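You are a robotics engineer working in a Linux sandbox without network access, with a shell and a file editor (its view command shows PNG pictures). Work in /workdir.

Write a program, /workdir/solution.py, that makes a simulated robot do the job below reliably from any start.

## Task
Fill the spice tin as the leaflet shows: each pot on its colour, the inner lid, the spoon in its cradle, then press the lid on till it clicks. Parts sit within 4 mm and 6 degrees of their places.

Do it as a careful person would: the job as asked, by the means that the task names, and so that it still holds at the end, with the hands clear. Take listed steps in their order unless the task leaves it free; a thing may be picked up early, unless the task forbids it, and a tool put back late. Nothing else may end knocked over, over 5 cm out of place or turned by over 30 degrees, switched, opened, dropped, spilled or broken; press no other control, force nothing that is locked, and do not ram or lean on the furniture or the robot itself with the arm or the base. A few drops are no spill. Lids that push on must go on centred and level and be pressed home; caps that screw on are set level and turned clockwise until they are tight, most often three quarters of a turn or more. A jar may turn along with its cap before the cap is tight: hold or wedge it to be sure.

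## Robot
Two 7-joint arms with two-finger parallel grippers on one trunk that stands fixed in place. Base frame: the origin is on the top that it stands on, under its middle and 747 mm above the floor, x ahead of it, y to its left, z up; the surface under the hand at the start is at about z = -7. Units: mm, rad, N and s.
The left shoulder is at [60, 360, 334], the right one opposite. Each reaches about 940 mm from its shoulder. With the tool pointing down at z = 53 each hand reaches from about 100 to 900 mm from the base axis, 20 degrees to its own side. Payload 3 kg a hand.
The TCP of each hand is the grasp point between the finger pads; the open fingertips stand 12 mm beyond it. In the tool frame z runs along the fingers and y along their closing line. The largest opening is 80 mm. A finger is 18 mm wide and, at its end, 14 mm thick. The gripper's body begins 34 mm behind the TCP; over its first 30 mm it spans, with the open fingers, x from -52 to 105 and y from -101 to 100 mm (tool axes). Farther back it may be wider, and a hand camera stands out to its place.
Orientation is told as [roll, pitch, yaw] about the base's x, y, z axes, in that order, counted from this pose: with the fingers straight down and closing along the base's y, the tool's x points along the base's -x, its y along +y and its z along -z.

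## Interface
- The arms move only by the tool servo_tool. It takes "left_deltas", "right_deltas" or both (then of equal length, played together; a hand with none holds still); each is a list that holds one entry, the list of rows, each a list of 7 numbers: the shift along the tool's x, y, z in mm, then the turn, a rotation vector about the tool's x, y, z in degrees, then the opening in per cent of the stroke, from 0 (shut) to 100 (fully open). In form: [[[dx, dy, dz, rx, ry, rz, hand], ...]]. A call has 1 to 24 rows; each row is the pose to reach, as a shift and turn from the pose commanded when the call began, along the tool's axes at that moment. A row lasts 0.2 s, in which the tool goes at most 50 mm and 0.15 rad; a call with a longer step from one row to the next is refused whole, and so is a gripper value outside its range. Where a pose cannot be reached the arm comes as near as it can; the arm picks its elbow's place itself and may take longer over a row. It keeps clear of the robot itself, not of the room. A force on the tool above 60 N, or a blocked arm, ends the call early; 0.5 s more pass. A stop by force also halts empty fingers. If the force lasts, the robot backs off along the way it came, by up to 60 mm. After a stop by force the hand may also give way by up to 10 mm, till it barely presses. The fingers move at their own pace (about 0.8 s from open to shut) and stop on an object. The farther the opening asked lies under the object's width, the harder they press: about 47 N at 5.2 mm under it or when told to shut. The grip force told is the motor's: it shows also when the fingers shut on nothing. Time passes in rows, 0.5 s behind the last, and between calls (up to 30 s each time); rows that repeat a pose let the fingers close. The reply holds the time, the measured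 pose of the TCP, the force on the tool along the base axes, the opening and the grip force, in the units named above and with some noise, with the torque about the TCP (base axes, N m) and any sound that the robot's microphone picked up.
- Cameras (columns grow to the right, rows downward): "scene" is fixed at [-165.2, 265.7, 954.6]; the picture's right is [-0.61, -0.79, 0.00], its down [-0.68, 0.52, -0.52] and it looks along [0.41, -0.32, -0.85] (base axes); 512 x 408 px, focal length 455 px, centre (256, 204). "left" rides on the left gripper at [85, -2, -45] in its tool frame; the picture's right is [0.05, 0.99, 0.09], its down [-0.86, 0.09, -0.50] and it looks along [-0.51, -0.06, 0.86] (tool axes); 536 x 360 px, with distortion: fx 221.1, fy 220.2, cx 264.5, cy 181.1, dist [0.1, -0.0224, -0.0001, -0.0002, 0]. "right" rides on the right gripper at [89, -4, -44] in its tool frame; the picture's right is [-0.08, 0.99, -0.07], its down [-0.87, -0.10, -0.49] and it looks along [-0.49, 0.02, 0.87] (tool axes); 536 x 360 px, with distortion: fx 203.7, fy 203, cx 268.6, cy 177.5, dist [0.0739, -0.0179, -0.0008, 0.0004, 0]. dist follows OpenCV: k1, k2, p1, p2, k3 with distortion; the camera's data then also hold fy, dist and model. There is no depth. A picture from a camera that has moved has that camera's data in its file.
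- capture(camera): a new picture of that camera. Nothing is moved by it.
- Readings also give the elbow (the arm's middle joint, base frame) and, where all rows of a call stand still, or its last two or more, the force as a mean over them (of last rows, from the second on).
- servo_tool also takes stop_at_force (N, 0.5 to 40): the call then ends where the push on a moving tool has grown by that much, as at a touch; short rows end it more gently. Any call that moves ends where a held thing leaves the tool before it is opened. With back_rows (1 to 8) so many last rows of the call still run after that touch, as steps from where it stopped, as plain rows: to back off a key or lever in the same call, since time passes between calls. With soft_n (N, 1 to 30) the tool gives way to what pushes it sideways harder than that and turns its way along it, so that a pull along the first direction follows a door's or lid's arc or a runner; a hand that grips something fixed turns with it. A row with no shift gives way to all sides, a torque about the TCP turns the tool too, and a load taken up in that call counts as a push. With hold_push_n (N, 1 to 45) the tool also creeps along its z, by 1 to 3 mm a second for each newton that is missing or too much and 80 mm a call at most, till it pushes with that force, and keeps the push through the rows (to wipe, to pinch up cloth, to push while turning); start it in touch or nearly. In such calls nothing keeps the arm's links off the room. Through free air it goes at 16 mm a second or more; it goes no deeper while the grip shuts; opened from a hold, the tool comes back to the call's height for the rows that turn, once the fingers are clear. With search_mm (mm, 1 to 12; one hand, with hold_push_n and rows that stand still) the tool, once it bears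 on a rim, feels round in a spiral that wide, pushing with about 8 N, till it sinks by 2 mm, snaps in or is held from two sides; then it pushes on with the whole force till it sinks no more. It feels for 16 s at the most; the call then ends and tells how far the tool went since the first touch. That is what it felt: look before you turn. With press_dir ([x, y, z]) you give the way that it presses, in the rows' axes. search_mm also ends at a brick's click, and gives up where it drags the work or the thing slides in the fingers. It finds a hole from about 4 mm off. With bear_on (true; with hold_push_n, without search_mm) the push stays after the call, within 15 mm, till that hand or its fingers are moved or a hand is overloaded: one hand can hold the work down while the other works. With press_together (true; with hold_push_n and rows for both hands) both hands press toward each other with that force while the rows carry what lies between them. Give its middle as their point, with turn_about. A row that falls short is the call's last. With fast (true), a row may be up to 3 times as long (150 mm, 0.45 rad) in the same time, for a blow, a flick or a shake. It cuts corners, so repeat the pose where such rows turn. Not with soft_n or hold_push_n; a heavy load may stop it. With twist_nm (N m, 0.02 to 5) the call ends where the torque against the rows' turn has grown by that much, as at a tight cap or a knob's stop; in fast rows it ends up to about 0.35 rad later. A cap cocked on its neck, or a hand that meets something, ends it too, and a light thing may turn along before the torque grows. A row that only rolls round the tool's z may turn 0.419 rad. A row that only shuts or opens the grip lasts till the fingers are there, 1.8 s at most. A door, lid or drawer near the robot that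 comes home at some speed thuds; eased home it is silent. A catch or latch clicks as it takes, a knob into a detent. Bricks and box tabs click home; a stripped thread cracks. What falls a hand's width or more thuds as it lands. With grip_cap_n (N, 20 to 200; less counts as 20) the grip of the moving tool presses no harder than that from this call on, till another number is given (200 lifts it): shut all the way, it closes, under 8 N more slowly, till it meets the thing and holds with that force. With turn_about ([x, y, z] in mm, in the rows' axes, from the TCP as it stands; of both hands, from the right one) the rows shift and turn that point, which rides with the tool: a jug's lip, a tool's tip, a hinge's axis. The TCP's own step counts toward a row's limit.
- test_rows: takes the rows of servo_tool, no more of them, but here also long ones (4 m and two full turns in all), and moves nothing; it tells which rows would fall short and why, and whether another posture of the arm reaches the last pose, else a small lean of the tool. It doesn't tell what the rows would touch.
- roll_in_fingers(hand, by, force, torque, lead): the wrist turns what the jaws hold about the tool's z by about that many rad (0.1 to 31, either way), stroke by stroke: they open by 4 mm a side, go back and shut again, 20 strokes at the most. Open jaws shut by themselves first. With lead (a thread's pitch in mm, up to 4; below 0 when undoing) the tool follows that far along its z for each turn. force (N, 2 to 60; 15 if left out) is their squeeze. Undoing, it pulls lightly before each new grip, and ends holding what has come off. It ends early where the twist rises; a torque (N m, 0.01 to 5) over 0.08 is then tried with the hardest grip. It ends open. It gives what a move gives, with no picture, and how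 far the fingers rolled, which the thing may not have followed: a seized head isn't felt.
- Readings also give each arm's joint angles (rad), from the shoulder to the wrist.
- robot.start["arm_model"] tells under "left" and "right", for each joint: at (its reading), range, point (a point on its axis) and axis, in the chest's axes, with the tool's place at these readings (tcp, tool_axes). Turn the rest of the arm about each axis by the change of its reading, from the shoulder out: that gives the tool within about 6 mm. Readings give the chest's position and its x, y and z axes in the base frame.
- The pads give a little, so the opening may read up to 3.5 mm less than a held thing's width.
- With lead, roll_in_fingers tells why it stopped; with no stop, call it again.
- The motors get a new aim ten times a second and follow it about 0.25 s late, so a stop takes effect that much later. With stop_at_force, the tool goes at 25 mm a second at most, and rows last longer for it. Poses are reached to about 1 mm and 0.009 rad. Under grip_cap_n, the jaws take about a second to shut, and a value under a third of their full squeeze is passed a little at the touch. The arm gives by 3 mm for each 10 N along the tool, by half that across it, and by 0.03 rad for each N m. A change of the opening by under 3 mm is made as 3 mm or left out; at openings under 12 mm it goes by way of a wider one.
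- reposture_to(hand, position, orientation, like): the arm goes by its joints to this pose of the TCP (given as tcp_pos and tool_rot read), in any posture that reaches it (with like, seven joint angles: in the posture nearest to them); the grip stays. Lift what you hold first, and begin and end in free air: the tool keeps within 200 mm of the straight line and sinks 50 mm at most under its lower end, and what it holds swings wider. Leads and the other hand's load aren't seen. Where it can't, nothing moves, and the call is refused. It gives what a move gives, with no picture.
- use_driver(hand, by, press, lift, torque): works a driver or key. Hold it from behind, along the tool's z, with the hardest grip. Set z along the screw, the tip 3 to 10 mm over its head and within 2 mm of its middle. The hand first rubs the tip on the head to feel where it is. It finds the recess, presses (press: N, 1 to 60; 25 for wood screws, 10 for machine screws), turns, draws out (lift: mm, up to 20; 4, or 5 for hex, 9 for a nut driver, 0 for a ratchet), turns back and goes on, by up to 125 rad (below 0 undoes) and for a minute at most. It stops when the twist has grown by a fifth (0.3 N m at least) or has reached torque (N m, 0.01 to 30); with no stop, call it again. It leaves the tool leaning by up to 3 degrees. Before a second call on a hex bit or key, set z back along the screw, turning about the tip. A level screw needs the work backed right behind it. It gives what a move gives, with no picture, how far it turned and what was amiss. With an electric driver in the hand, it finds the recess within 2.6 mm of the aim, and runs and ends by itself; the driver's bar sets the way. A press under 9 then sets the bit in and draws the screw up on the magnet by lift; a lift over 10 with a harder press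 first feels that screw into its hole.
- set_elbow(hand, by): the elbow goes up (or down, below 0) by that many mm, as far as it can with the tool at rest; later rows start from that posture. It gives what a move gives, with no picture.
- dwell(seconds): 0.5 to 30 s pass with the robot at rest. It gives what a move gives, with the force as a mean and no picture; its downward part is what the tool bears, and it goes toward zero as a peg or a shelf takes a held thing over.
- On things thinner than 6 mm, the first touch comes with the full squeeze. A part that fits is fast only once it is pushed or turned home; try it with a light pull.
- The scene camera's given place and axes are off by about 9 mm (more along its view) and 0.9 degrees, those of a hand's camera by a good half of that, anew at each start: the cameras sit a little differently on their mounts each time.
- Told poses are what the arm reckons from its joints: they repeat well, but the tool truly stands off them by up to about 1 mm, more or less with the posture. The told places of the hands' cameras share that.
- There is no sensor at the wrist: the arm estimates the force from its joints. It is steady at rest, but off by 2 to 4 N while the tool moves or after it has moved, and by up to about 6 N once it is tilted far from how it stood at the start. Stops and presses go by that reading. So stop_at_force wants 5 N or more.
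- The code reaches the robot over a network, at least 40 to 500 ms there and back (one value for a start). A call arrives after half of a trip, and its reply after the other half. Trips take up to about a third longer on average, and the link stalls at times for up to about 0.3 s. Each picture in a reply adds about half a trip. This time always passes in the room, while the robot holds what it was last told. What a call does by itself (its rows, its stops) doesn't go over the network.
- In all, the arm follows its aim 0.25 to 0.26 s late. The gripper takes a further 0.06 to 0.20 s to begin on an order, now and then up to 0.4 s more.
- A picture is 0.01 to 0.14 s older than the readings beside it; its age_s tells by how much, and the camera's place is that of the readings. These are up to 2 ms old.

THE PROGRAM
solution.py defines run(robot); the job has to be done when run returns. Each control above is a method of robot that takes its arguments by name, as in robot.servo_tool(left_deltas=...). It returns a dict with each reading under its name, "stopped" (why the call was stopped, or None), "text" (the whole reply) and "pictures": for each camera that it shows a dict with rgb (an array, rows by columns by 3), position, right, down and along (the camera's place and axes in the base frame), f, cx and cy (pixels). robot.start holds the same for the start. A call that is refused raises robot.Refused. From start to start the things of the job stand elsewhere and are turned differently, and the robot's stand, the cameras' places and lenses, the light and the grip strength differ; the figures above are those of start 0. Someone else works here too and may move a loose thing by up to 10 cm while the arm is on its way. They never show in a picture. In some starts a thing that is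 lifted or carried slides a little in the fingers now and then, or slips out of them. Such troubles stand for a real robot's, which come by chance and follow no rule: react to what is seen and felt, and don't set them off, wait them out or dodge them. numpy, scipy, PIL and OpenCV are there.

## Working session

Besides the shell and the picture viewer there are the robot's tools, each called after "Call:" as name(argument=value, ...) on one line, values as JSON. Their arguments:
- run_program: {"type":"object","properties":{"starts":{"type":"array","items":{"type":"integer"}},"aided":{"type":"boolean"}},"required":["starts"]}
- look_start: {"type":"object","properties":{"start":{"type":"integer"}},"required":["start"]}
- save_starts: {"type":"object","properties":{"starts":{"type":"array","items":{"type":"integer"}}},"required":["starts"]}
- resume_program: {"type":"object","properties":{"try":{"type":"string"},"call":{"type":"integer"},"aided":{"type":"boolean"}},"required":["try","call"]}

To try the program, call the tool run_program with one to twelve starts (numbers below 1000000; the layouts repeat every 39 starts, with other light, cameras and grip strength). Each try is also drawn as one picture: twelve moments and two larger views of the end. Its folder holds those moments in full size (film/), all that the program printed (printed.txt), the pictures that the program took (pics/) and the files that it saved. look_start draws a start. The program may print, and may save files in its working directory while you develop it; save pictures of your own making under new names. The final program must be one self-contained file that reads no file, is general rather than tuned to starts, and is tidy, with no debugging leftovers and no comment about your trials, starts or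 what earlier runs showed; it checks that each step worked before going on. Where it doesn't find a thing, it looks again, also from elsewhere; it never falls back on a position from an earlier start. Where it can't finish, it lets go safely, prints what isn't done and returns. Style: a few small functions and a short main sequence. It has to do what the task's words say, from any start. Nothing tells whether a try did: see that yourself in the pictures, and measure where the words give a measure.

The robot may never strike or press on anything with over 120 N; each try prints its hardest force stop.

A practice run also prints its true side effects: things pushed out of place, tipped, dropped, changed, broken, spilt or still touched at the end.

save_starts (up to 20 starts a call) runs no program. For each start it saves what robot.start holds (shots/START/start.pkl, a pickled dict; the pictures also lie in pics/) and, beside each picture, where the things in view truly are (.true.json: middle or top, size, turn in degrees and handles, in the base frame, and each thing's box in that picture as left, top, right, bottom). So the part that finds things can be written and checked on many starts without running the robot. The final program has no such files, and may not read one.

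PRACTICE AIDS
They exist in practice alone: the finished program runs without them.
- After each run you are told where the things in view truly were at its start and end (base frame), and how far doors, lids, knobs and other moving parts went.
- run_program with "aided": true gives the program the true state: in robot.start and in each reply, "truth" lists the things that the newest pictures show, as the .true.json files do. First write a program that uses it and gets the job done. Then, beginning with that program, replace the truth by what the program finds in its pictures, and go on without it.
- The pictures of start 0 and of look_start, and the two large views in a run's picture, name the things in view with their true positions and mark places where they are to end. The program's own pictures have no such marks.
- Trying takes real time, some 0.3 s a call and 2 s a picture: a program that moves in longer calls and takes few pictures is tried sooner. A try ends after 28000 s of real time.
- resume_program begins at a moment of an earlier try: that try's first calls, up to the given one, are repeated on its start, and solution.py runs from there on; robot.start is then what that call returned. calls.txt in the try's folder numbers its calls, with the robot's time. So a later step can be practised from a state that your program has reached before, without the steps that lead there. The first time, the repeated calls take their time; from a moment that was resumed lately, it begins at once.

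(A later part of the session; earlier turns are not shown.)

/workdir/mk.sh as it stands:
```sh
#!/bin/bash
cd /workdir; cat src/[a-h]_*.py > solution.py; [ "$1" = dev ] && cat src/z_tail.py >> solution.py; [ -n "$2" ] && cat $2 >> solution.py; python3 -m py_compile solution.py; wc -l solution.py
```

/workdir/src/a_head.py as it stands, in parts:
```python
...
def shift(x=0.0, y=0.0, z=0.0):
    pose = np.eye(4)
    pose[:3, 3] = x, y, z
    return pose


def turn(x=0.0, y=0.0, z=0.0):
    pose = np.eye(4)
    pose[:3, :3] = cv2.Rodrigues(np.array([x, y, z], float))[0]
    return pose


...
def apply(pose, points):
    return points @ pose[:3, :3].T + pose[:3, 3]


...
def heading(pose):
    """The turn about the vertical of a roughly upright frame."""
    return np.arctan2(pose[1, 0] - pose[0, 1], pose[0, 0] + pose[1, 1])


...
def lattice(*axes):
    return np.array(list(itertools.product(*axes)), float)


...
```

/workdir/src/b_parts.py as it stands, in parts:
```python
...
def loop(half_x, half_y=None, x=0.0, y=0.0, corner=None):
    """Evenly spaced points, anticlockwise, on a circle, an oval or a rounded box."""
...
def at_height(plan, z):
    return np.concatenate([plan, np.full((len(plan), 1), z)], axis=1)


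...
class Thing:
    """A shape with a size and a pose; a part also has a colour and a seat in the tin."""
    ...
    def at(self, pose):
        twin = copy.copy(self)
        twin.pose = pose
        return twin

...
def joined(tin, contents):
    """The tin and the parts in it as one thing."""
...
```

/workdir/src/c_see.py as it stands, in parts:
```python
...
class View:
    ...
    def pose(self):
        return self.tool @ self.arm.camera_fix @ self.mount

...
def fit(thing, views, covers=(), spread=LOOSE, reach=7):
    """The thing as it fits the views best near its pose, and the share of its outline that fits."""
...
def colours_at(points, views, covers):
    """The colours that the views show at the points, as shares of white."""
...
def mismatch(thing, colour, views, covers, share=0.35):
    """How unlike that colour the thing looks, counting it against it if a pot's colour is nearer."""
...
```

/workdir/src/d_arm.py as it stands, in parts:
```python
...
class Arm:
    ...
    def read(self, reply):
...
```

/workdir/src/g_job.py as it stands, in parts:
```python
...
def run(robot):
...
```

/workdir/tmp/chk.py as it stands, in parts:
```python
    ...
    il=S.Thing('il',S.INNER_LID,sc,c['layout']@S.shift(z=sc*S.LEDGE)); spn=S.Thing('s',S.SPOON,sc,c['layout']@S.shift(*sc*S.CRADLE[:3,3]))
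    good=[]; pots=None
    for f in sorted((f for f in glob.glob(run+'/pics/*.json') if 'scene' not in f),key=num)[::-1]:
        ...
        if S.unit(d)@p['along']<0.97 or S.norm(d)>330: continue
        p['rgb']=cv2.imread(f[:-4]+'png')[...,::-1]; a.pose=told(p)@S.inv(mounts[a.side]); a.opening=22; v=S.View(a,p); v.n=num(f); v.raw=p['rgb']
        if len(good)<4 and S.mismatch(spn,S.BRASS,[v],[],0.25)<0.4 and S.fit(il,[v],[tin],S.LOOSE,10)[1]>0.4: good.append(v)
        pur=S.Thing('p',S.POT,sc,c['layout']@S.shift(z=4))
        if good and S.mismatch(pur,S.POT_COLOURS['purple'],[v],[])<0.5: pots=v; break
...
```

```bash
cd /workdir && python3 - <<'E'
s=open('tmp/chk.py').read()
s=s.replace("v.raw=p['rgb']\n","v.raw=p['rgb']\n        a.white=np.ones(3); w=S.colours_at(S.apply(tin.frame,S.at_height(S.loop(125),0)),[v],[tin]); a.white=np.median(w[w[:,2]>=np.median(w[:,2])],axis=0) if len(w)>4 else np.full(3,180.)\n")
s=s.replace("        if len(good)<4 and S.mismatch(spn,S.BRASS,[v],[],0.25)<0.4 and S.fit(il,[v],[tin],S.LOOSE,10)[1]>0.4: good.append(v)\n",
"""        if len(good)<3:
            i1,q=S.fit(il,[v],[],(5,5,1,0,0,0.15),10); s1,q2=S.fit(spn.at(i1.pose@S.shift(0,-48*sc,6*sc)),[v],[],(3,3,1,0,0,0.1),6)
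            if q>0.4 and q2>0.3 and S.mismatch(s1,S.BRASS,[v],[])<0.5 and (not good or good[0].arm is a): good.append(v)
""")
open('tmp/chk.py','w').write(s)
E
python3 tmp/chk.py 046 047 048 049 052
```

```text
046_start1100 [419, 416, 412] fit 0.37 0.45 0.51 | inner +0.1 deg 1.4 mm | spoon -0.6 deg, 2.0 mm (tin) 2.3 mm (cradle) dz -3.9
046_start1101 [387, 384, 381] fit 0.38 0.43 0.46 | inner +0.1 deg 1.3 mm | spoon +1.5 deg, 1.7 mm (tin) 0.4 mm (cradle) dz 1.1
046_start1102 [390, 384] fit 0.56 0.65 0.64 | inner -0.3 deg 0.6 mm | spoon +0.2 deg, 0.5 mm (tin) 1.0 mm (cradle) dz 1.0
046_start1103 [396] fit 0.51 0.83 0.74 | inner -2.0 deg 2.7 mm | spoon -1.0 deg, 0.8 mm (tin) 0.4 mm (cradle) dz 0.4
046_start1104 [382] fit 0.86 0.75 0.60 | inner -0.4 deg 1.0 mm | spoon -2.5 deg, 2.5 mm (tin) 2.0 mm (cradle) dz 1.0
046_start1105 [387, 384, 380] fit 0.58 0.52 0.60 | inner -1.1 deg 0.9 mm | spoon -0.0 deg, 1.6 mm (tin) 1.6 mm (cradle) dz 2.8
046_start1106 [436] fit 0.46 0.84 0.58 | inner -0.6 deg 2.7 mm | spoon +0.5 deg, 2.5 mm (tin) 0.6 mm (cradle) dz -0.5
046_start1107 [354, 350, 347] fit 0.40 0.45 0.49 | inner +0.9 deg 3.7 mm | spoon -0.9 deg, 4.2 mm (tin) 1.1 mm (cradle) dz -0.6
046_start1108 [372] fit 0.55 0.86 0.57 | inner -0.5 deg 2.9 mm | spoon +0.1 deg, 2.1 mm (tin) 1.0 mm (cradle) dz -0.4
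046_start1109 [456, 453, 450] fit 0.32 0.50 0.57 | inner -0.5 deg 2.5 mm | spoon -0.2 deg, 1.3 mm (tin) 2.2 mm (cradle) dz -6.7
046_start1110 [423, 417, 414] fit 0.31 0.36 0.48 | inner -1.2 deg 1.5 mm | spoon -1.0 deg, 1.2 mm (tin) 3.1 mm (cradle) dz 1.3
046_start1111 [388, 385, 382] fit 0.34 0.33 0.47 | inner +1.3 deg 1.3 mm | spoon -2.3 deg, 2.3 mm (tin) 2.3 mm (cradle) dz 7.3
047_start1112 [372] fit 0.79 0.83 0.70 | inner -0.3 deg 1.4 mm | spoon +0.1 deg, 1.7 mm (tin) 1.3 mm (cradle) dz -0.3
047_start1113 [460, 457, 451] fit 0.32 0.31 0.35 | inner -0.8 deg 1.6 mm | spoon -1.6 deg, 3.8 mm (tin) 4.1 mm (cradle) dz -4.0
047_start1114 [475] fit 0.49 0.83 0.67 | inner -0.3 deg 0.8 mm | spoon -1.5 deg, 2.3 mm (tin) 1.8 mm (cradle) dz -0.1
047_start1115 [484] fit 0.90 0.83 0.68 | inner -0.6 deg 1.4 mm | spoon -1.6 deg, 1.7 mm (tin) 2.6 mm (cradle) dz 0.0
047_start1116 [393, 384] fit 0.27 0.35 0.48 | inner -0.2 deg 3.0 mm | spoon -2.2 deg, 3.6 mm (tin) 1.3 mm (cradle) dz -1.7
047_start1117 [396] fit 0.44 0.78 0.56 | inner -0.9 deg 2.3 mm | spoon -0.9 deg, 4.0 mm (tin) 1.9 mm (cradle) dz -0.5
047_start1118 [358] fit 0.69 0.85 0.65 | inner -1.3 deg 1.0 mm | spoon -4.4 deg, 1.1 mm (tin) 1.1 mm (cradle) dz 0.6
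047_start1119 [444, 435] fit 0.31 0.32 0.39 | inner -0.3 deg 2.8 mm | spoon +1.1 deg, 2.2 mm (tin) 2.0 mm (cradle) dz -2.1
047_start1120 [426, 420] fit 0.27 0.32 0.41 | inner +0.2 deg 2.8 mm | spoon +0.0 deg, 2.4 mm (tin) 3.7 mm (cradle) dz -0.4
047_start1121 [395, 392, 388] fit 0.43 0.56 0.45 | inner +0.2 deg 2.8 mm | spoon -0.3 deg, 1.7 mm (tin) 1.2 mm (cradle) dz 2.7
047_start1122 [373] fit 0.84 0.88 0.68 | inner -0.6 deg 1.7 mm | spoon +1.1 deg, 2.4 mm (tin) 0.7 mm (cradle) dz -0.2
047_start1123 [404, 401, 398] fit 0.45 0.42 0.42 | inner +0.6 deg 0.6 mm | spoon -0.6 deg, 1.1 mm (tin) 1.0 mm (cradle) dz 3.7
048_start1124 [391, 384] fit 0.50 0.52 0.58 | inner +0.1 deg 1.0 mm | spoon -1.1 deg, 1.9 mm (tin) 1.7 mm (cradle) dz 0.7
048_start1125 [395, 392, 389] fit 0.46 0.61 0.56 | inner -0.3 deg 1.7 mm | spoon -0.8 deg, 2.7 mm (tin) 1.4 mm (cradle) dz -5.2
048_start1126 [385, 382, 379] fit 0.31 0.41 0.45 | inner -0.0 deg 3.8 mm | spoon -1.1 deg, 3.4 mm (tin) 1.2 mm (cradle) dz 0.1
048_start1127 [431, 428, 425] fit 0.34 0.70 0.55 | inner +0.2 deg 4.1 mm | spoon +0.4 deg, 4.1 mm (tin) 0.7 mm (cradle) dz -1.0
048_start1128 [369] fit 0.71 0.83 0.64 | inner -0.9 deg 1.2 mm | spoon -2.4 deg, 2.8 mm (tin) 2.0 mm (cradle) dz -0.2
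048_start1129 [] fit 0.00 0.00 0.00 | inner -0.0 deg 0.0 mm | spoon -0.0 deg, 0.0 mm (tin) 0.0 mm (cradle) dz 0.0Traceback (most recent call last):
  File "/workdir/tmp/chk.py", line 35, in <module>
    for v,z in ((pots,40),(good[0],70)):
                           ~~~~^^^
IndexError: list index out of range
```

```bash
cd /workdir && python3 - <<'E'
s=open('tmp/chk.py').read()
a=s.index("        if len(good)<3:"); b=s.index("    ims=[]")
s=s[:a]+'''        if len(good)<4:
            i1,q=max((S.fit(il.at(il.pose@S.shift(x,y)),[v],[],(5,5,3,0,0,0.15),8) for x,y in ((0,0),(5,0),(-5,0),(0,5),(0,-5))),key=lambda r:r[1])
            s1,q2=max((S.fit(spn.at(i1.pose@S.shift(x,-48*sc,6*sc)),[v],[],(3,3,0.1,0,0,0.1),4) for x in (-2,0,2)),key=lambda r:r[1])
            if q>0.6 and q2>0.4 and S.mismatch(s1,S.BRASS,[v],[])<0.5:
                t1,q3=max((S.fit(tin.at(i1.pose@S.shift(x,y,-sc*S.LEDGE)@S.turn(z=S.heading(S.inv(i1.pose)@tin.pose))),[v],[i1],(3,3,0.3,0,0,0),2) for x,y in S.lattice((-1.5,0,1.5),(-1.5,0,1.5))),key=lambda r:r[1])
                rel=lambda a:(S.inv(a.pose)@s1.pose)[:2,3]-(0,-48*sc)
                yaw=lambda a:np.degrees(S.heading(S.inv(tin.pose)@a.pose))
                good.append(v); M.append([yaw(i1),yaw(s1),*(i1.pose-t1.pose)[:2,3],*rel(t1),*rel(i1),q,q2,q3])
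        if good and S.fit(il,[v],[],(5,5,3,0,0,0.15),8)[1]<0.45:
            P=[S.Thing('p',S.POT,sc,c['layout']@S.shift(*sc*w,4),None,S.shift(*w,4)) for w in S.WELLS]
            if S.fit(S.joined(tin,P),[v],[],(5,5,3,0,0,0.05),10)[1]>0.4: pots=v; break
    if not good: print(run[5:],'not measured'); continue
    m=np.median(M,0)
    print(run[5:],len(good),'fit',m[8:],'| inner %+.1f deg %.1f mm | spoon %+.1f deg, %.1f mm (tin) %.1f mm (cradle)'%(m[0],S.norm(m[2:4]),m[1],S.norm(m[4:6]),S.norm(m[6:8])))
'''+s[b:]
s=s.replace("good=[]; pots=None","good=[]; M=[]; pots=None")
open('tmp/chk.py','w').write(s)
E
python3 tmp/chk.py 046 047 048 049 052 | cut -c10-
```

```text
1100 4 fit [0.8 0.7 0.7] | inner +0.5 deg 0.4 mm | spoon +0.7 deg, 0.6 mm (tin) 0.4 mm (cradle)
1101 4 fit [0.8 0.6 0.7] | inner +0.2 deg 0.2 mm | spoon +1.3 deg, 0.6 mm (tin) 0.9 mm (cradle)
1102 2 fit [0.8 0.7 0.7] | inner -0.1 deg 0.1 mm | spoon +0.6 deg, 0.6 mm (tin) 0.5 mm (cradle)
1103 3 fit [0.8 0.7 0.7] | inner -1.2 deg 1.4 mm | spoon -0.2 deg, 1.1 mm (tin) 0.4 mm (cradle)
1104 3 fit [0.8 0.7 0.8] | inner -0.5 deg 1.1 mm | spoon +1.3 deg, 2.3 mm (tin) 1.1 mm (cradle)
1105 4 fit [0.8 0.7 0.8] | inner -1.1 deg 1.1 mm | spoon -0.8 deg, 2.4 mm (tin) 1.0 mm (cradle)
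1106 4 fit [0.8 0.7 0.8] | inner -0.0 deg 1.2 mm | spoon +1.0 deg, 1.7 mm (tin) 0.6 mm (cradle)
1107 4 fit [0.9 0.8 0.8] | inner -0.0 deg 0.6 mm | spoon +0.7 deg, 0.6 mm (tin) 1.1 mm (cradle)
1108 4 fit [0.7 0.6 0.7] | inner -0.9 deg 0.9 mm | spoon -1.3 deg, 1.2 mm (tin) 0.1 mm (cradle)
1109 4 fit [0.8 0.7 0.8] | inner -1.0 deg 1.8 mm | spoon -0.3 deg, 1.3 mm (tin) 1.4 mm (cradle)
1110 3 fit [0.8 0.6 0.7] | inner -1.5 deg 1.7 mm | spoon -0.9 deg, 1.2 mm (tin) 1.5 mm (cradle)
1111 4 fit [0.8 0.7 0.7] | inner -0.8 deg 0.7 mm | spoon -1.0 deg, 0.8 mm (tin) 0.3 mm (cradle)
1112 2 fit [0.8 0.6 0.6] | inner -0.5 deg 1.5 mm | spoon -1.6 deg, 0.4 mm (tin) 1.0 mm (cradle)
1113 3 fit [0.8 0.6 0.7] | inner -0.1 deg 0.6 mm | spoon -0.0 deg, 2.3 mm (tin) 2.1 mm (cradle)
1114 4 fit [0.8 0.7 0.8] | inner -0.4 deg 2.0 mm | spoon +0.5 deg, 1.1 mm (tin) 0.9 mm (cradle)
1115 1 fit [0.7 0.6 0.8] | inner -0.8 deg 1.7 mm | spoon -2.1 deg, 1.2 mm (tin) 2.6 mm (cradle)
1116 1 fit [0.8 0.7 0.8] | inner -2.3 deg 1.0 mm | spoon -1.6 deg, 2.4 mm (tin) 0.4 mm (cradle)
1117 4 fit [0.8 0.7 0.8] | inner -0.7 deg 1.8 mm | spoon -1.4 deg, 1.1 mm (tin) 2.1 mm (cradle)
1118 3 fit [0.8 0.7 0.6] | inner -1.4 deg 1.4 mm | spoon -1.1 deg, 1.7 mm (tin) 0.6 mm (cradle)
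1119 not measured
1120 4 fit [0.8 0.6 0.8] | inner +0.6 deg 0.4 mm | spoon -0.9 deg, 1.4 mm (tin) 0.6 mm (cradle)
1121 4 fit [0.8 0.7 0.8] | inner -0.2 deg 0.5 mm | spoon +0.7 deg, 0.4 mm (tin) 0.6 mm (cradle)
1122 4 fit [0.8 0.7 0.7] | inner -0.6 deg 1.6 mm | spoon +0.2 deg, 1.9 mm (tin) 0.4 mm (cradle)
1123 4 fit [0.8 0.7 0.9] | inner +0.3 deg 0.7 mm | spoon -0.7 deg, 1.2 mm (tin) 0.3 mm (cradle)
1124 2 fit [0.8 0.7 0.7] | inner -0.1 deg 1.1 mm | spoon +0.1 deg, 0.7 mm (tin) 1.7 mm (cradle)
1125 4 fit [0.8 0.7 0.8] | inner -0.3 deg 1.5 mm | spoon +0.0 deg, 1.8 mm (tin) 0.7 mm (cradle)
1126 4 fit [0.8 0.7 0.8] | inner -0.7 deg 0.5 mm | spoon -0.6 deg, 1.3 mm (tin) 0.6 mm (cradle)
1127 4 fit [0.9 0.7 0.8] | inner +0.2 deg 0.5 mm | spoon +0.4 deg, 1.2 mm (tin) 0.7 mm (cradle)
1128 3 fit [0.8 0.7 0.8] | inner -0.5 deg 1.4 mm | spoon +0.5 deg, 2.1 mm (tin) 1.9 mm (cradle)
1129 not measured
1130 3 fit [0.8 0.6 0.8] | inner -0.4 deg 0.6 mm | spoon -0.2 deg, 1.5 mm (tin) 0.4 mm (cradle)
1131 4 fit [0.7 0.7 0.6] | inner -0.9 deg 2.4 mm | spoon -0.0 deg, 2.3 mm (tin) 0.5 mm (cradle)
1132 4 fit [0.8 0.7 0.8] | inner -1.1 deg 0.7 mm | spoon -2.6 deg, 1.1 mm (tin) 0.6 mm (cradle)
1133 2 fit [0.8 0.6 0.6] | inner -0.8 deg 1.2 mm | spoon -0.9 deg, 2.6 mm (tin) 1.3 mm (cradle)
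1134 4 fit [0.7 0.7 0.9] | inner +0.4 deg 0.8 mm | spoon +0.8 deg, 0.9 mm (tin) 0.9 mm (cradle)
1135 4 fit [0.7 0.6 0.7] | inner -0.3 deg 0.4 mm | spoon -0.9 deg, 1.9 mm (tin) 2.1 mm (cradle)
1136 3 fit [0.8 0.6 0.7] | inner +0.6 deg 1.2 mm | spoon +1.2 deg, 1.1 mm (tin) 0.7 mm (cradle)
1137 4 fit [0.8 0.6 0.7] | inner -0.0 deg 1.2 mm | spoon +1.4 deg, 1.6 mm (tin) 0.8 mm (cradle)
1138 4 fit [0.8 0.6 0.7] | inner +0.2 deg 1.1 mm | spoon +0.6 deg, 1.6 mm (tin) 0.8 mm (cradle)
1139 4 fit [0.8 0.6 0.8] | inner -6.9 deg 1.6 mm | spoon -8.0 deg, 6.9 mm (tin) 1.6 mm (cradle)
1140 2 fit [0.8 0.7 0.8] | inner -0.6 deg 1.2 mm | spoon -0.5 deg, 1.2 mm (tin) 1.8 mm (cradle)
1141 4 fit [0.8 0.7 0.8] | inner -0.2 deg 0.6 mm | spoon +1.6 deg, 1.7 mm (tin) 1.0 mm (cradle)
1142 4 fit [0.7 0.5 0.7] | inner -1.3 deg 1.5 mm | spoon -0.9 deg, 2.1 mm (tin) 1.2 mm (cradle)
1143 4 fit [0.8 0.8 0.8] | inner -1.4 deg 0.9 mm | spoon +0.1 deg, 0.9 mm (tin) 1.2 mm (cradle)
1144 4 fit [0.8 0.7 0.8] | inner -0.6 deg 1.3 mm | spoon -1.4 deg, 2.7 mm (tin) 0.9 mm (cradle)
1145 4 fit [0.9 0.7 0.8] | inner -0.7 deg 2.1 mm | spoon -1.3 deg, 1.7 mm (tin) 0.9 mm (cradle)
1146 2 fit [0.8 0.7 0.8] | inner -1.6 deg 0.4 mm | spoon -2.9 deg, 1.5 mm (tin) 0.6 mm (cradle)
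1147 3 fit [0.8 0.7 0.8] | inner -0.6 deg 0.6 mm | spoon +0.4 deg, 0.9 mm (tin) 0.8 mm (cradle)
1148 4 fit [0.8 0.6 0.7] | inner -0.3 deg 1.7 mm | spoon -6.5 deg, 3.1 mm (tin) 1.4 mm (cradle)
1149 2 fit [0.7 0.6 0.8] | inner -0.9 deg 0.8 mm | spoon -2.0 deg, 1.0 mm (tin) 1.7 mm (cradle)
1168 4 fit [0.8 0.7 0.8] | inner +0.0 deg 0.1 mm | spoon +0.7 deg, 0.7 mm (tin) 0.6 mm (cradle)
```

```bash
cd /workdir && ./mk.sh && rm -rf src_bak54 && cp -r src src_bak54 && cp solution.py tmp/solution_054.py && diff tmp/solution_045.py solution.py
```

```text
1363 solution.py
802,805c802,805
<         """Where the part is to go: to its seat, unless there is a stopover."""
<         base = self.base(part)
<         seat = shift(*base.middle[:2], self.tin.pose[2, 3]) @ turn(z=heading(base.pose))
<         return seat @ shift(*base.scale * part.seat[:3, 3]) if stop is None else stop
---
>         """Where the part is to go: to a stopover, or to its seat, with the play between its base and the tin halved."""
>         base, tin = self.base(part), self.tin
>         seat = shift(*(base.middle + tin.middle)[:2] / 2, tin.pose[2, 3]) @ turn(z=heading(base.pose + tin.pose))
>         return seat @ shift(*tin.scale * part.seat[:3, 3]) if stop is None else stop
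857a858,859
>         if (part.pose - self.layout)[2, 3] < SPOON_REST / 2:  # down here a wide sweep may catch on the spoon's rest
>             total[openings - widths > 40] += 25
1018c1020
< def update(bench, thing, pose):
---
> def update(bench, thing, pose, covers=()):
1020a1023,1024
>         if any(cover.is_wide and bench.is_over_tin(cover.pose) for cover in covers):
>             pose = pose @ turn(z=heading(inv(pose) @ thing.pose))  # the round rim alone shows no turn
1040c1044
<     update(bench, thing, seen.pose)
---
>     update(bench, thing, seen.pose, covers)
1074c1078
<         update(bench, thing, pose)
---
>         update(bench, thing, pose, covers)
1294c1298
<     return distance < (2.5 if part.shape is SPOON else 3.3) and angle < (7 if part.shape is POT else 5)
---
>     return distance < (2.5 if part.shape is SPOON else 3.3) and angle < (7 if part.shape is POT else 4)
```

Call:
run_program(starts=[1169,1170,1171,1172,1173,1174,1175,1176,1177,1178,1179,1180])

```text
start 1169: the program ran to its end; ended at 550 s after 375 calls; force stops 0; side effects: none; picture: runs/054_start1169/film.png
truly, at the start (base frame, mm): yellow spice pot middle [235.0, 81.0, 33.0], turned -44.0 degrees; red spice pot middle [354.0, 262.0, 33.0], turned -144.0 degrees; green spice pot middle [468.0, 233.0, 33.0], turned -174.0 degrees; black spice pot middle [459.0, 40.0, 33.0], turned -108.0 degrees; blue spice pot middle [449.0, -73.0, 33.0], turned 25.0 degrees; orange spice pot middle [351.0, 161.0, 33.0], turned 50.0 degrees; purple spice pot middle [249.0, 239.0, 33.0], turned 107.0 degrees; flat inner lid middle [347.0, -322.0, 15.0], turned 179.0 degrees; brass spice spoon middle [198.0, -281.0, 17.0], turned 85.0 degrees; leaflet middle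 [606.0, -191.0, 126.0], turned -95.0 degrees; white prep board middle [323.0, -164.0, 3.0], turned -95.0 degrees; steel spice tin middle [301.0, -82.0, 43.0], turned -95.0 degrees
truly, at the end (base frame, mm): flat inner lid middle [300.0, -81.0, 76.0], turned -96.0 degrees; brass spice spoon middle [252.0, -76.0, 77.0], turned -97.0 degrees; spice tin lid middle [300.0, -81.0, 93.0], turned 67.0 degrees; steel spice tin middle [300.0, -81.0, 43.0], turned -95.0 degrees; white prep board middle [323.0, -164.0, 3.0], turned -95.0 degrees; wooden tasting tray middle [621.0, 754.0, 3.0], turned -91.0 degrees; white spoon middle [611.0, 744.0, 3.0], turned -76.0 degrees; leaflet middle [606.0, -191.0, 126.0], turned -95.0 degrees; blue ramekin middle [716.0, 819.0, 19.0], turned -95.0 degrees
Done: the tin is filled and its lid has clicked home.

start 1170: the program ran to its end; ended at 672 s after 452 calls; force stops 0; side effects: none; picture: runs/054_start1170/film.png
truly, at the start (base frame, mm): yellow spice pot middle [266.0, 57.0, 33.0], turned -82.0 degrees; red spice pot middle [343.0, 222.0, 33.0], turned 108.0 degrees; green spice pot middle [206.0, 200.0, 33.0], turned -145.0 degrees; black spice pot middle [373.0, 127.0, 33.0], turned 120.0 degrees; blue spice pot middle [491.0, 21.0, 33.0], turned -176.0 degrees; orange spice pot middle [469.0, 185.0, 33.0], turned 12.0 degrees; purple spice pot middle [372.0, 312.0, 22.0], turned 144.0 degrees; flat inner lid middle [421.0, -303.0, 14.0], turned 163.0 degrees; brass spice spoon middle [260.0, -284.0, 16.0], turned -88.0 degrees; spice tin lid middle [268.0, -535.0, 25.0], turned 90.0 degrees; leaflet middle [654.0, -156.0, 126.0], turned -88.0 degrees; white prep board middle [362.0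, -157.0, 2.0], turned -88.0 degrees; steel spice tin middle [331.0, -82.0, 44.0], turned -88.0 degrees
truly, at the end (base frame, mm): yellow spice pot middle [392.0, -115.0, 37.0], turned -73.0 degrees; red spice pot middle [389.0, -47.0, 37.0], turned 49.0 degrees; orange spice pot middle [334.0, -152.0, 37.0], turned 9.0 degrees; purple spice pot middle [331.0, -83.0, 37.0], turned 138.0 degrees; flat inner lid middle [332.0, -82.0, 79.0], turned -87.0 degrees; brass spice spoon middle [279.0, -85.0, 80.0], turned -87.0 degrees; spice tin lid middle [331.0, -83.0, 97.0], turned 147.0 degrees; steel spice tin middle [331.0, -83.0, 44.0], turned -88.0 degrees; white prep board middle [362.0, -157.0, 2.0], turned -88.0 degrees; wooden tasting tray middle [520.0, 845.0, 4.0], turned -91.0 degrees; leaflet middle [654.0, -156.0, 126.0], turned -88.0 degrees
Mishap with the orange pot: the way to the orange pot has changed.
Mishap with the orange pot: the left arm stopped: stopped in row 5 (left hand): the held thing left the tool; the commanded pose is now the measured one.
Mishap with the green pot: the right arm stopped: stopped in row 3 (right hand): the held thing left the tool; the commanded pose is now the measured one.
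Done: the tin is filled and its lid has clicked home.

start 1171: the program ran to its end; ended at 670 s after 394 calls; force stops 0; side effects: none; picture: runs/054_start1171/film.png
truly, at the start (base frame, mm): yellow spice pot middle [274.0, 180.0, 28.0], turned -112.0 degrees; red spice pot middle [468.0, 126.0, 28.0], turned -164.0 degrees; green spice pot middle [172.0, 235.0, 28.0], turned -84.0 degrees; black spice pot middle [296.0, 309.0, 17.0], turned -14.0 degrees; blue spice pot middle [410.0, 326.0, 17.0], turned -75.0 degrees; orange spice pot middle [256.0, 114.0, 28.0], turned -155.0 degrees; purple spice pot middle [465.0, 21.0, 28.0], turned 56.0 degrees; flat inner lid middle [396.0, -262.0, 12.0], turned -13.0 degrees; brass spice spoon middle [216.0, -268.0, 13.0], turned -90.0 degrees; spice tin lid middle [276.0, -489.0, 24.0], turned -178.0 degrees; leaflet middle [612.0, -151.0, 124.0], turned -89.0 degrees; steel spice tin middle [298.0, -68.0, 39.0], turned -90.0 degrees; white prep board middle [328.0, -144.0, 0.0], turned -90.0 degrees
truly, at the end (base frame, mm): yellow spice pot middle [352.0, -99.0, 32.0], turned -106.0 degrees; red spice pot middle [352.0, -37.0, 32.0], turned 147.0 degrees; orange spice pot middle [299.0, -131.0, 32.0], turned -157.0 degrees; purple spice pot middle [297.0, -68.0, 32.0], turned 38.0 degrees; flat inner lid middle [297.0, -68.0, 70.0], turned -89.0 degrees; brass spice spoon middle [250.0, -69.0, 71.0], turned -89.0 degrees; spice tin lid middle [298.0, -68.0, 86.0], turned -122.0 degrees; steel spice tin middle [298.0, -68.0, 39.0], turned -90.0 degrees; white prep board middle [328.0, -144.0, 0.0], turned -90.0 degrees; wooden tasting tray middle [543.0, 850.0, 1.0], turned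 -93.0 degrees; leaflet middle [612.0, -151.0, 124.0], turned -89.0 degrees; blue ramekin middle [618.0, 871.0, 16.0], turned -90.0 degrees
Mishap with the red pot: the left arm stopped: stopped in row 6 (left hand): the held thing left the tool; the commanded pose is now the measured one.
Done: the tin is filled and its lid has clicked home.

start 1172: the program ran to its end; ended at 534 s after 399 calls; force stops 0; side effects: none; picture: runs/054_start1172/film.png
truly, at the start (base frame, mm): red spice pot middle [136.0, 57.0, 29.0], turned 7.0 degrees; green spice pot middle [436.0, 72.0, 34.0], turned -70.0 degrees; blue spice pot middle [402.0, 143.0, 34.0], turned 80.0 degrees; orange spice pot middle [115.0, 151.0, 22.0], turned -6.0 degrees; purple spice pot middle [298.0, 160.0, 34.0], turned -11.0 degrees; flat inner lid middle [412.0, -259.0, 17.0], turned 141.0 degrees; brass spice spoon middle [225.0, -261.0, 19.0], turned -87.0 degrees; spice tin lid middle [287.0, -456.0, 30.0], turned -126.0 degrees; leaflet middle [613.0, -121.0, 129.0], turned -88.0 degrees
truly, at the end (base frame, mm): green spice pot middle [290.0, 2.0, 38.0], turned -9.0 degrees; purple spice pot middle [293.0, -62.0, 38.0], turned -10.0 degrees; flat inner lid middle [294.0, -61.0, 77.0], turned -88.0 degrees; brass spice spoon middle [245.0, -63.0, 78.0], turned -87.0 degrees; spice tin lid middle [293.0, -61.0, 94.0], turned -91.0 degrees; steel spice tin middle [293.0, -61.0, 45.0], turned -87.0 degrees; white prep board middle [325.0, -134.0, 5.0], turned -87.0 degrees; leaflet middle [613.0, -121.0, 129.0], turned -88.0 degrees; wooden tasting tray middle [467.0, 875.0, 6.0], turned -96.0 degrees
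Mishap with the red pot: the right arm stopped: stopped in row 4 (right hand): the held thing left the tool; the commanded pose is now the measured one.
Done: the tin is filled and its lid has clicked home.

start 1173: the program ran to its end; ended at 607 s after 433 calls; force stops 0; side effects: none; picture: runs/054_start1173/film.png
truly, at the start (base frame, mm): yellow spice pot middle [402.0, 720.0, 32.0], turned -82.0 degrees; red spice pot middle [455.0, 568.0, 32.0], turned -105.0 degrees; green spice pot middle [474.0, 467.0, 32.0], turned 22.0 degrees; black spice pot middle [346.0, 606.0, 32.0], turned -68.0 degrees; blue spice pot middle [467.0, 673.0, 32.0], turned 105.0 degrees; orange spice pot middle [146.0, 639.0, 27.0], turned 149.0 degrees; purple spice pot middle [189.0, 554.0, 32.0], turned -19.0 degrees; flat inner lid middle [433.0, 186.0, 14.0], turned 64.0 degrees; brass spice spoon middle [251.0, 178.0, 15.0], turned -86.0 degrees; spice tin lid middle [247.0, -93.0, 24.0], turned -43.0 degrees; steel spice tin middle [316.0, 383.0, 43.0], turned -86.0 degrees; white prep board middle [348.0, 308.0, 2.0], turned -86.0 degrees; leaflet middle [633.0, 327.0, 126.0], turned -86.0 degrees
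truly, at the end (base frame, mm): spice tin lid middle [316.0, 383.0, 95.0], turned 2.0 degrees; steel spice tin middle [316.0, 383.0, 43.0], turned -86.0 degrees; white prep board middle [349.0, 309.0, 2.0], turned -86.0 degrees; green t-shirt middle [457.0, -351.0, -4.0], its own corners (two of the hem, then the upper outer ends) [[320.0, -566.0, -5.0], [620.0, -546.0, -4.0], [680.0, -235.0, -4.0], [220.0, -265.0, -4.0]], the middle of its top edge [445.0, -171.0, -5.0], 100% lying open; leaflet middle [633.0, 327.0, 126.0], turned -86.0 degrees
Mishap with the red pot: the way to the red pot has changed.
Done: the tin is filled and its lid has clicked home.

start 1174: the program ran to its end; ended at 675 s after 432 calls; force stops 0; side effects: none; picture: runs/054_start1174/film.png
truly, at the start (base frame, mm): yellow spice pot middle [346.0, 306.0, 20.0], turned 33.0 degrees; red spice pot middle [209.0, 146.0, 31.0], turned -100.0 degrees; green spice pot middle [450.0, 294.0, 20.0], turned -6.0 degrees; black spice pot middle [294.0, 197.0, 31.0], turned 114.0 degrees; blue spice pot middle [527.0, 176.0, 31.0], turned 56.0 degrees; orange spice pot middle [343.0, 131.0, 31.0], turned 105.0 degrees; purple spice pot middle [401.0, 202.0, 31.0], turned -11.0 degrees; flat inner lid middle [399.0, -309.0, 12.0], turned -47.0 degrees; brass spice spoon middle [210.0, -290.0, 13.0], turned -95.0 degrees; spice tin lid middle [189.0, -564.0, 23.0], turned -178.0 degrees; leaflet middle [619.0, -202.0, 124.0], turned -95.0 degrees; steel spice tin middle [312.0, -98.0, 42.0], turned -95.0 degrees; white prep board middle [335.0, -177.0, 0.0], turned -95.0 degrees
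truly, at the end (base frame, mm): flat inner lid middle [314.0, -99.0, 77.0], turned -94.0 degrees; brass spice spoon middle [260.0, -93.0, 78.0], turned -95.0 degrees; spice tin lid middle [312.0, -98.0, 95.0], turned -100.0 degrees; steel spice tin middle [312.0, -98.0, 42.0], turned -95.0 degrees; white prep board middle [335.0, -177.0, 0.0], turned -95.0 degrees; leaflet middle [619.0, -202.0, 124.0], turned -95.0 degrees; wooden tasting tray middle [646.0, 818.0, 0.0], turned -97.0 degrees; white spoon middle [636.0, 809.0, 0.0], turned -82.0 degrees
Mishap with the green pot: the way to the green pot has changed.
Done: the tin is filled and its lid has clicked home.

start 1175: the program ran to its end; ended at 504 s after 356 calls; force stops 0; side effects: none; picture: runs/054_start1175/film.png
truly, at the start (base frame, mm): yellow spice pot middle [421.0, 461.0, 37.0], turned 69.0 degrees; red spice pot middle [481.0, 344.0, 37.0], turned 127.0 degrees; green spice pot middle [499.0, 248.0, 37.0], turned -51.0 degrees; black spice pot middle [285.0, 486.0, 37.0], turned 103.0 degrees; blue spice pot middle [501.0, 553.0, 25.0], turned -71.0 degrees; orange spice pot middle [294.0, 371.0, 37.0], turned 58.0 degrees; purple spice pot middle [389.0, 550.0, 25.0], turned 85.0 degrees; flat inner lid middle [422.0, -40.0, 20.0], turned 17.0 degrees; brass spice spoon middle [245.0, -29.0, 22.0], turned -95.0 degrees; spice tin lid middle [260.0, -221.0, 33.0], turned -100.0 degrees; leaflet middle [649.0, 57.0, 132.0], turned -95.0 degrees; white prep board middle [366.0, 83.0, 9.0], turned -95.0 degrees; steel spice tin middle [345.0, 161.0, 47.0], turned -95.0 degrees
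truly, at the end (base frame, mm): spice tin lid middle [345.0, 163.0, 94.0], turned -101.0 degrees; steel spice tin middle [345.0, 163.0, 47.0], turned -95.0 degrees; white prep board middle [366.0, 83.0, 9.0], turned -95.0 degrees; green t-shirt middle [369.0, -585.0, 2.0], its own corners (two of the hem, then the upper outer ends) [[199.0, -775.0, 2.0], [499.0, -803.0, 2.0], [607.0, -506.0, 3.0], [149.0, -463.0, 3.0]], the middle of its top edge [385.0, -406.0, 2.0], 100% lying open; leaflet middle [649.0, 57.0, 132.0], turned -95.0 degrees
Done: the tin is filled and its lid has clicked home.

start 1176: the program ran to its end; ended at 491 s after 374 calls; force stops 0; side effects: none; picture: runs/054_start1176/film.png
truly, at the start (base frame, mm): yellow spice pot middle [497.0, 271.0, 26.0], turned 14.0 degrees; red spice pot middle [367.0, 200.0, 26.0], turned -47.0 degrees; green spice pot middle [500.0, 177.0, 26.0], turned -16.0 degrees; black spice pot middle [348.0, 314.0, 21.0], turned 144.0 degrees; blue spice pot middle [520.0, 89.0, 26.0], turned -31.0 degrees; orange spice pot middle [198.0, 174.0, 21.0], turned 133.0 degrees; purple spice pot middle [281.0, 179.0, 26.0], turned -163.0 degrees; flat inner lid middle [438.0, -216.0, 10.0], turned -63.0 degrees; brass spice spoon middle [261.0, -233.0, 12.0], turned -92.0 degrees; spice tin lid middle [289.0, -526.0, 20.0], turned -1.0 degrees; leaflet middle [662.0, -107.0, 123.0], turned -92.0 degrees; white prep board middle [375.0, -115.0, -1.0], turned -92.0 degrees; steel spice tin middle [348.0, -40.0, 36.0], turned -92.0 degrees
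truly, at the end (base frame, mm): flat inner lid middle [348.0, -39.0, 67.0], turned -93.0 degrees; brass spice spoon middle [304.0, -37.0, 67.0], turned -93.0 degrees; spice tin lid middle [349.0, -39.0, 82.0], turned 18.0 degrees; steel spice tin middle [349.0, -39.0, 36.0], turned -92.0 degrees; white prep board middle [375.0, -115.0, -1.0], turned -92.0 degrees; wooden tasting tray middle [601.0, 839.0, 1.0], turned -90.0 degrees; white spoon middle [591.0, 828.0, 1.0], turned -75.0 degrees; leaflet middle [662.0, -107.0, 123.0], turned -92.0 degrees; blue ramekin middle [689.0, 881.0, 17.0], turned -90.0 degrees
Done: the tin is filled and its lid has clicked home.

start 1177: the program ran to its end; ended at 566 s after 410 calls; force stops 0; side effects: none; picture: runs/054_start1177/film.png
truly, at the start (base frame, mm): yellow spice pot middle [207.0, 209.0, 34.0], turned 124.0 degrees; red spice pot middle [361.0, 97.0, 34.0], turned 25.0 degrees; green spice pot middle [312.0, 288.0, 22.0], turned 147.0 degrees; black spice pot middle [474.0, 60.0, 34.0], turned 138.0 degrees; blue spice pot middle [439.0, -83.0, 34.0], turned -58.0 degrees; orange spice pot middle [215.0, 101.0, 34.0], turned 14.0 degrees; purple spice pot middle [461.0, 287.0, 22.0], turned 40.0 degrees; flat inner lid middle [353.0, -307.0, 16.0], turned 127.0 degrees; brass spice spoon middle [194.0, -290.0, 17.0], turned -94.0 degrees; spice tin lid middle [223.0, -594.0, 27.0], turned 134.0 degrees; leaflet middle [593.0, -197.0, 127.0], turned -94.0 degrees
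truly, at the end (base frame, mm): flat inner lid middle [286.0, -103.0, 78.0], turned -95.0 degrees; brass spice spoon middle [236.0, -98.0, 79.0], turned -95.0 degrees; spice tin lid middle [285.0, -102.0, 96.0], turned -158.0 degrees; steel spice tin middle [285.0, -102.0, 45.0], turned -94.0 degrees; white prep board middle [309.0, -177.0, 4.0], turned -94.0 degrees; leaflet middle [593.0, -197.0, 127.0], turned -94.0 degrees; wooden tasting tray middle [576.0, 818.0, 4.0], turned -90.0 degrees
Done: the tin is filled and its lid has clicked home.

start 1178: the program ran to its end; ended at 737 s after 483 calls; force stops 0; side effects: none; picture: runs/054_start1178/film.png
truly, at the start (base frame, mm): yellow spice pot middle [347.0, 386.0, 26.0], turned 133.0 degrees; red spice pot middle [202.0, 188.0, 38.0], turned 103.0 degrees; green spice pot middle [231.0, 304.0, 38.0], turned 108.0 degrees; black spice pot middle [465.0, 164.0, 38.0], turned 169.0 degrees; blue spice pot middle [385.0, 221.0, 38.0], turned 85.0 degrees; orange spice pot middle [493.0, 44.0, 38.0], turned -21.0 degrees; purple spice pot middle [311.0, 165.0, 38.0], turned 44.0 degrees; flat inner lid middle [467.0, -196.0, 20.0], turned 61.0 degrees; brass spice spoon middle [298.0, -210.0, 19.0], turned 81.0 degrees; spice tin lid middle [335.0, -388.0, 33.0], turned -128.0 degrees; leaflet middle [660.0, -63.0, 132.0], turned -86.0 degrees; steel spice tin middle [338.0, -8.0, 49.0], turned -85.0 degrees; white prep board middle [373.0, -84.0, 8.0], turned -85.0 degrees
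truly, at the end (base frame, mm): black spice pot middle [279.0, 20.0, 42.0], turned -175.0 degrees; orange spice pot middle [343.0, -73.0, 42.0], turned 38.0 degrees; purple spice pot middle [338.0, -9.0, 42.0], turned 34.0 degrees; flat inner lid middle [337.0, -8.0, 82.0], turned -85.0 degrees; brass spice spoon middle [288.0, -13.0, 83.0], turned -84.0 degrees; spice tin lid middle [338.0, -8.0, 99.0], turned -106.0 degrees; steel spice tin middle [338.0, -8.0, 49.0], turned -85.0 degrees; white prep board middle [373.0, -84.0, 8.0], turned -85.0 degrees; leaflet middle [660.0, -63.0, 132.0], turned -86.0 degrees; wooden tasting tray middle [490.0, 928.0, 9.0], turned -87.0 degrees
Mishap with the purple pot: the left arm stopped: stopped in row 5 (left hand): the held thing left the tool; the commanded pose is now the measured one.
Mishap with the spoon: the right arm stopped: stopped in row 4 (right hand): the held thing left the tool; the commanded pose is now the measured one.
Mishap with the spoon: the right arm stopped: stopped in row 4 (right hand): the held thing left the tool; the commanded pose is now the measured one.
Done: the tin is filled and its lid has clicked home.

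start 1179: the program ran to its end; ended at 568 s after 367 calls; force stops 0; side effects: none; picture: runs/054_start1179/film.png
truly, at the start (base frame, mm): yellow spice pot middle [403.0, 262.0, 34.0], turned 6.0 degrees; red spice pot middle [357.0, 180.0, 34.0], turned 102.0 degrees; green spice pot middle [432.0, 374.0, 23.0], turned -82.0 degrees; black spice pot middle [276.0, 270.0, 34.0], turned -16.0 degrees; blue spice pot middle [503.0, 200.0, 34.0], turned -159.0 degrees; orange spice pot middle [253.0, 176.0, 34.0], turned 160.0 degrees; purple spice pot middle [299.0, 364.0, 23.0], turned -39.0 degrees; flat inner lid middle [424.0, -246.0, 18.0], turned -132.0 degrees; brass spice spoon middle [250.0, -229.0, 19.0], turned -90.0 degrees; spice tin lid middle [292.0, -430.0, 30.0], turned 148.0 degrees; leaflet middle [639.0, -114.0, 130.0], turned -89.0 degrees; steel spice tin middle [331.0, -28.0, 44.0], turned -90.0 degrees; white prep board middle [360.0, -104.0, 6.0], turned -90.0 degrees
truly, at the end (base frame, mm): spice tin lid middle [332.0, -28.0, 91.0], turned 143.0 degrees; steel spice tin middle [332.0, -28.0, 44.0], turned -90.0 degrees; green t-shirt middle [425.0, -770.0, 0.0], its own corners (two of the hem, then the upper outer ends) [[275.0, -975.0, -1.0], [576.0, -974.0, 0.0], [655.0, -668.0, 0.0], [195.0, -669.0, 0.0]], the middle of its top edge [425.0, -589.0, -1.0], 100% lying open; white prep board middle [360.0, -104.0, 6.0], turned -90.0 degrees; leaflet middle [639.0, -114.0, 130.0], turned -89.0 degrees
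Done: the tin is filled and its lid has clicked home.

start 1180: the program ran to its end; ended at 492 s after 372 calls; force stops 0; side effects: none; picture: runs/054_start1180/film.png
truly, at the start (base frame, mm): yellow spice pot middle [291.0, 227.0, 32.0], turned -88.0 degrees; red spice pot middle [358.0, 259.0, 32.0], turned 57.0 degrees; green spice pot middle [439.0, 204.0, 32.0], turned 20.0 degrees; black spice pot middle [312.0, 403.0, 21.0], turned -113.0 degrees; blue spice pot middle [226.0, 145.0, 32.0], turned -96.0 degrees; orange spice pot middle [500.0, 77.0, 32.0], turned -169.0 degrees; purple spice pot middle [230.0, 258.0, 32.0], turned 139.0 degrees; flat inner lid middle [418.0, -204.0, 16.0], turned -10.0 degrees; brass spice spoon middle [260.0, -200.0, 17.0], turned 95.0 degrees; spice tin lid middle [276.0, -429.0, 28.0], turned 66.0 degrees; leaflet middle [648.0, -61.0, 128.0], turned -89.0 degrees; steel spice tin middle [331.0, 9.0, 43.0], turned -89.0 degrees; white prep board middle [361.0, -69.0, 4.0], turned -89.0 degrees
truly, at the end (base frame, mm): spice tin lid middle [331.0, 10.0, 91.0], turned 63.0 degrees; steel spice tin middle [331.0, 10.0, 43.0], turned -89.0 degrees; white prep board middle [361.0, -69.0, 4.0], turned -89.0 degrees; green t-shirt middle [440.0, -732.0, -2.0], its own corners (two of the hem, then the upper outer ends) [[294.0, -940.0, -3.0], [595.0, -934.0, -2.0], [668.0, -626.0, -2.0], [208.0, -636.0, -2.0]], the middle of its top edge [437.0, -552.0, -3.0], 100% lying open; leaflet middle [648.0, -61.0, 128.0], turned -89.0 degrees
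Done: the tin is filled and its lid has clicked home.
```

```bash
cd /workdir && python3 tmp/chk.py 054 | cut -c10-
```

```text
1169 4 fit [0.8 0.7 0.8] | inner +0.6 deg 1.5 mm | spoon +0.3 deg, 0.7 mm (tin) 1.0 mm (cradle)
1170 4 fit [0.8 0.7 0.8] | inner +0.2 deg 2.5 mm | spoon +1.2 deg, 0.4 mm (tin) 2.4 mm (cradle)
1171 4 fit [0.8 0.7 0.7] | inner +0.3 deg 1.1 mm | spoon -0.2 deg, 1.4 mm (tin) 0.2 mm (cradle)
1172 4 fit [0.9 0.7 0.8] | inner -1.0 deg 1.1 mm | spoon -1.4 deg, 1.5 mm (tin) 1.4 mm (cradle)
1173 4 fit [0.7 0.6 0.8] | inner +0.1 deg 2.0 mm | spoon +0.9 deg, 1.0 mm (tin) 1.2 mm (cradle)
1174 4 fit [0.7 0.6 0.8] | inner +1.1 deg 2.1 mm | spoon +0.2 deg, 1.2 mm (tin) 2.5 mm (cradle)
1175 4 fit [0.8 0.7 0.8] | inner +0.2 deg 1.0 mm | spoon +1.2 deg, 0.2 mm (tin) 0.9 mm (cradle)
1176 4 fit [0.8 0.7 0.8] | inner -1.4 deg 0.8 mm | spoon -1.6 deg, 0.5 mm (tin) 0.8 mm (cradle)
1177 2 fit [0.8 0.6 0.8] | inner -1.8 deg 0.9 mm | spoon -3.2 deg, 0.8 mm (tin) 0.8 mm (cradle)
1178 4 fit [0.8 0.7 0.9] | inner +0.1 deg 1.0 mm | spoon +0.1 deg, 1.5 mm (tin) 1.2 mm (cradle)
1179 2 fit [0.8 0.6 0.6] | inner -1.6 deg 2.2 mm | spoon -0.4 deg, 1.1 mm (tin) 1.0 mm (cradle)
1180 3 fit [0.8 0.7 0.8] | inner -0.1 deg 1.5 mm | spoon +1.9 deg, 0.8 mm (tin) 1.1 mm (cradle)
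```

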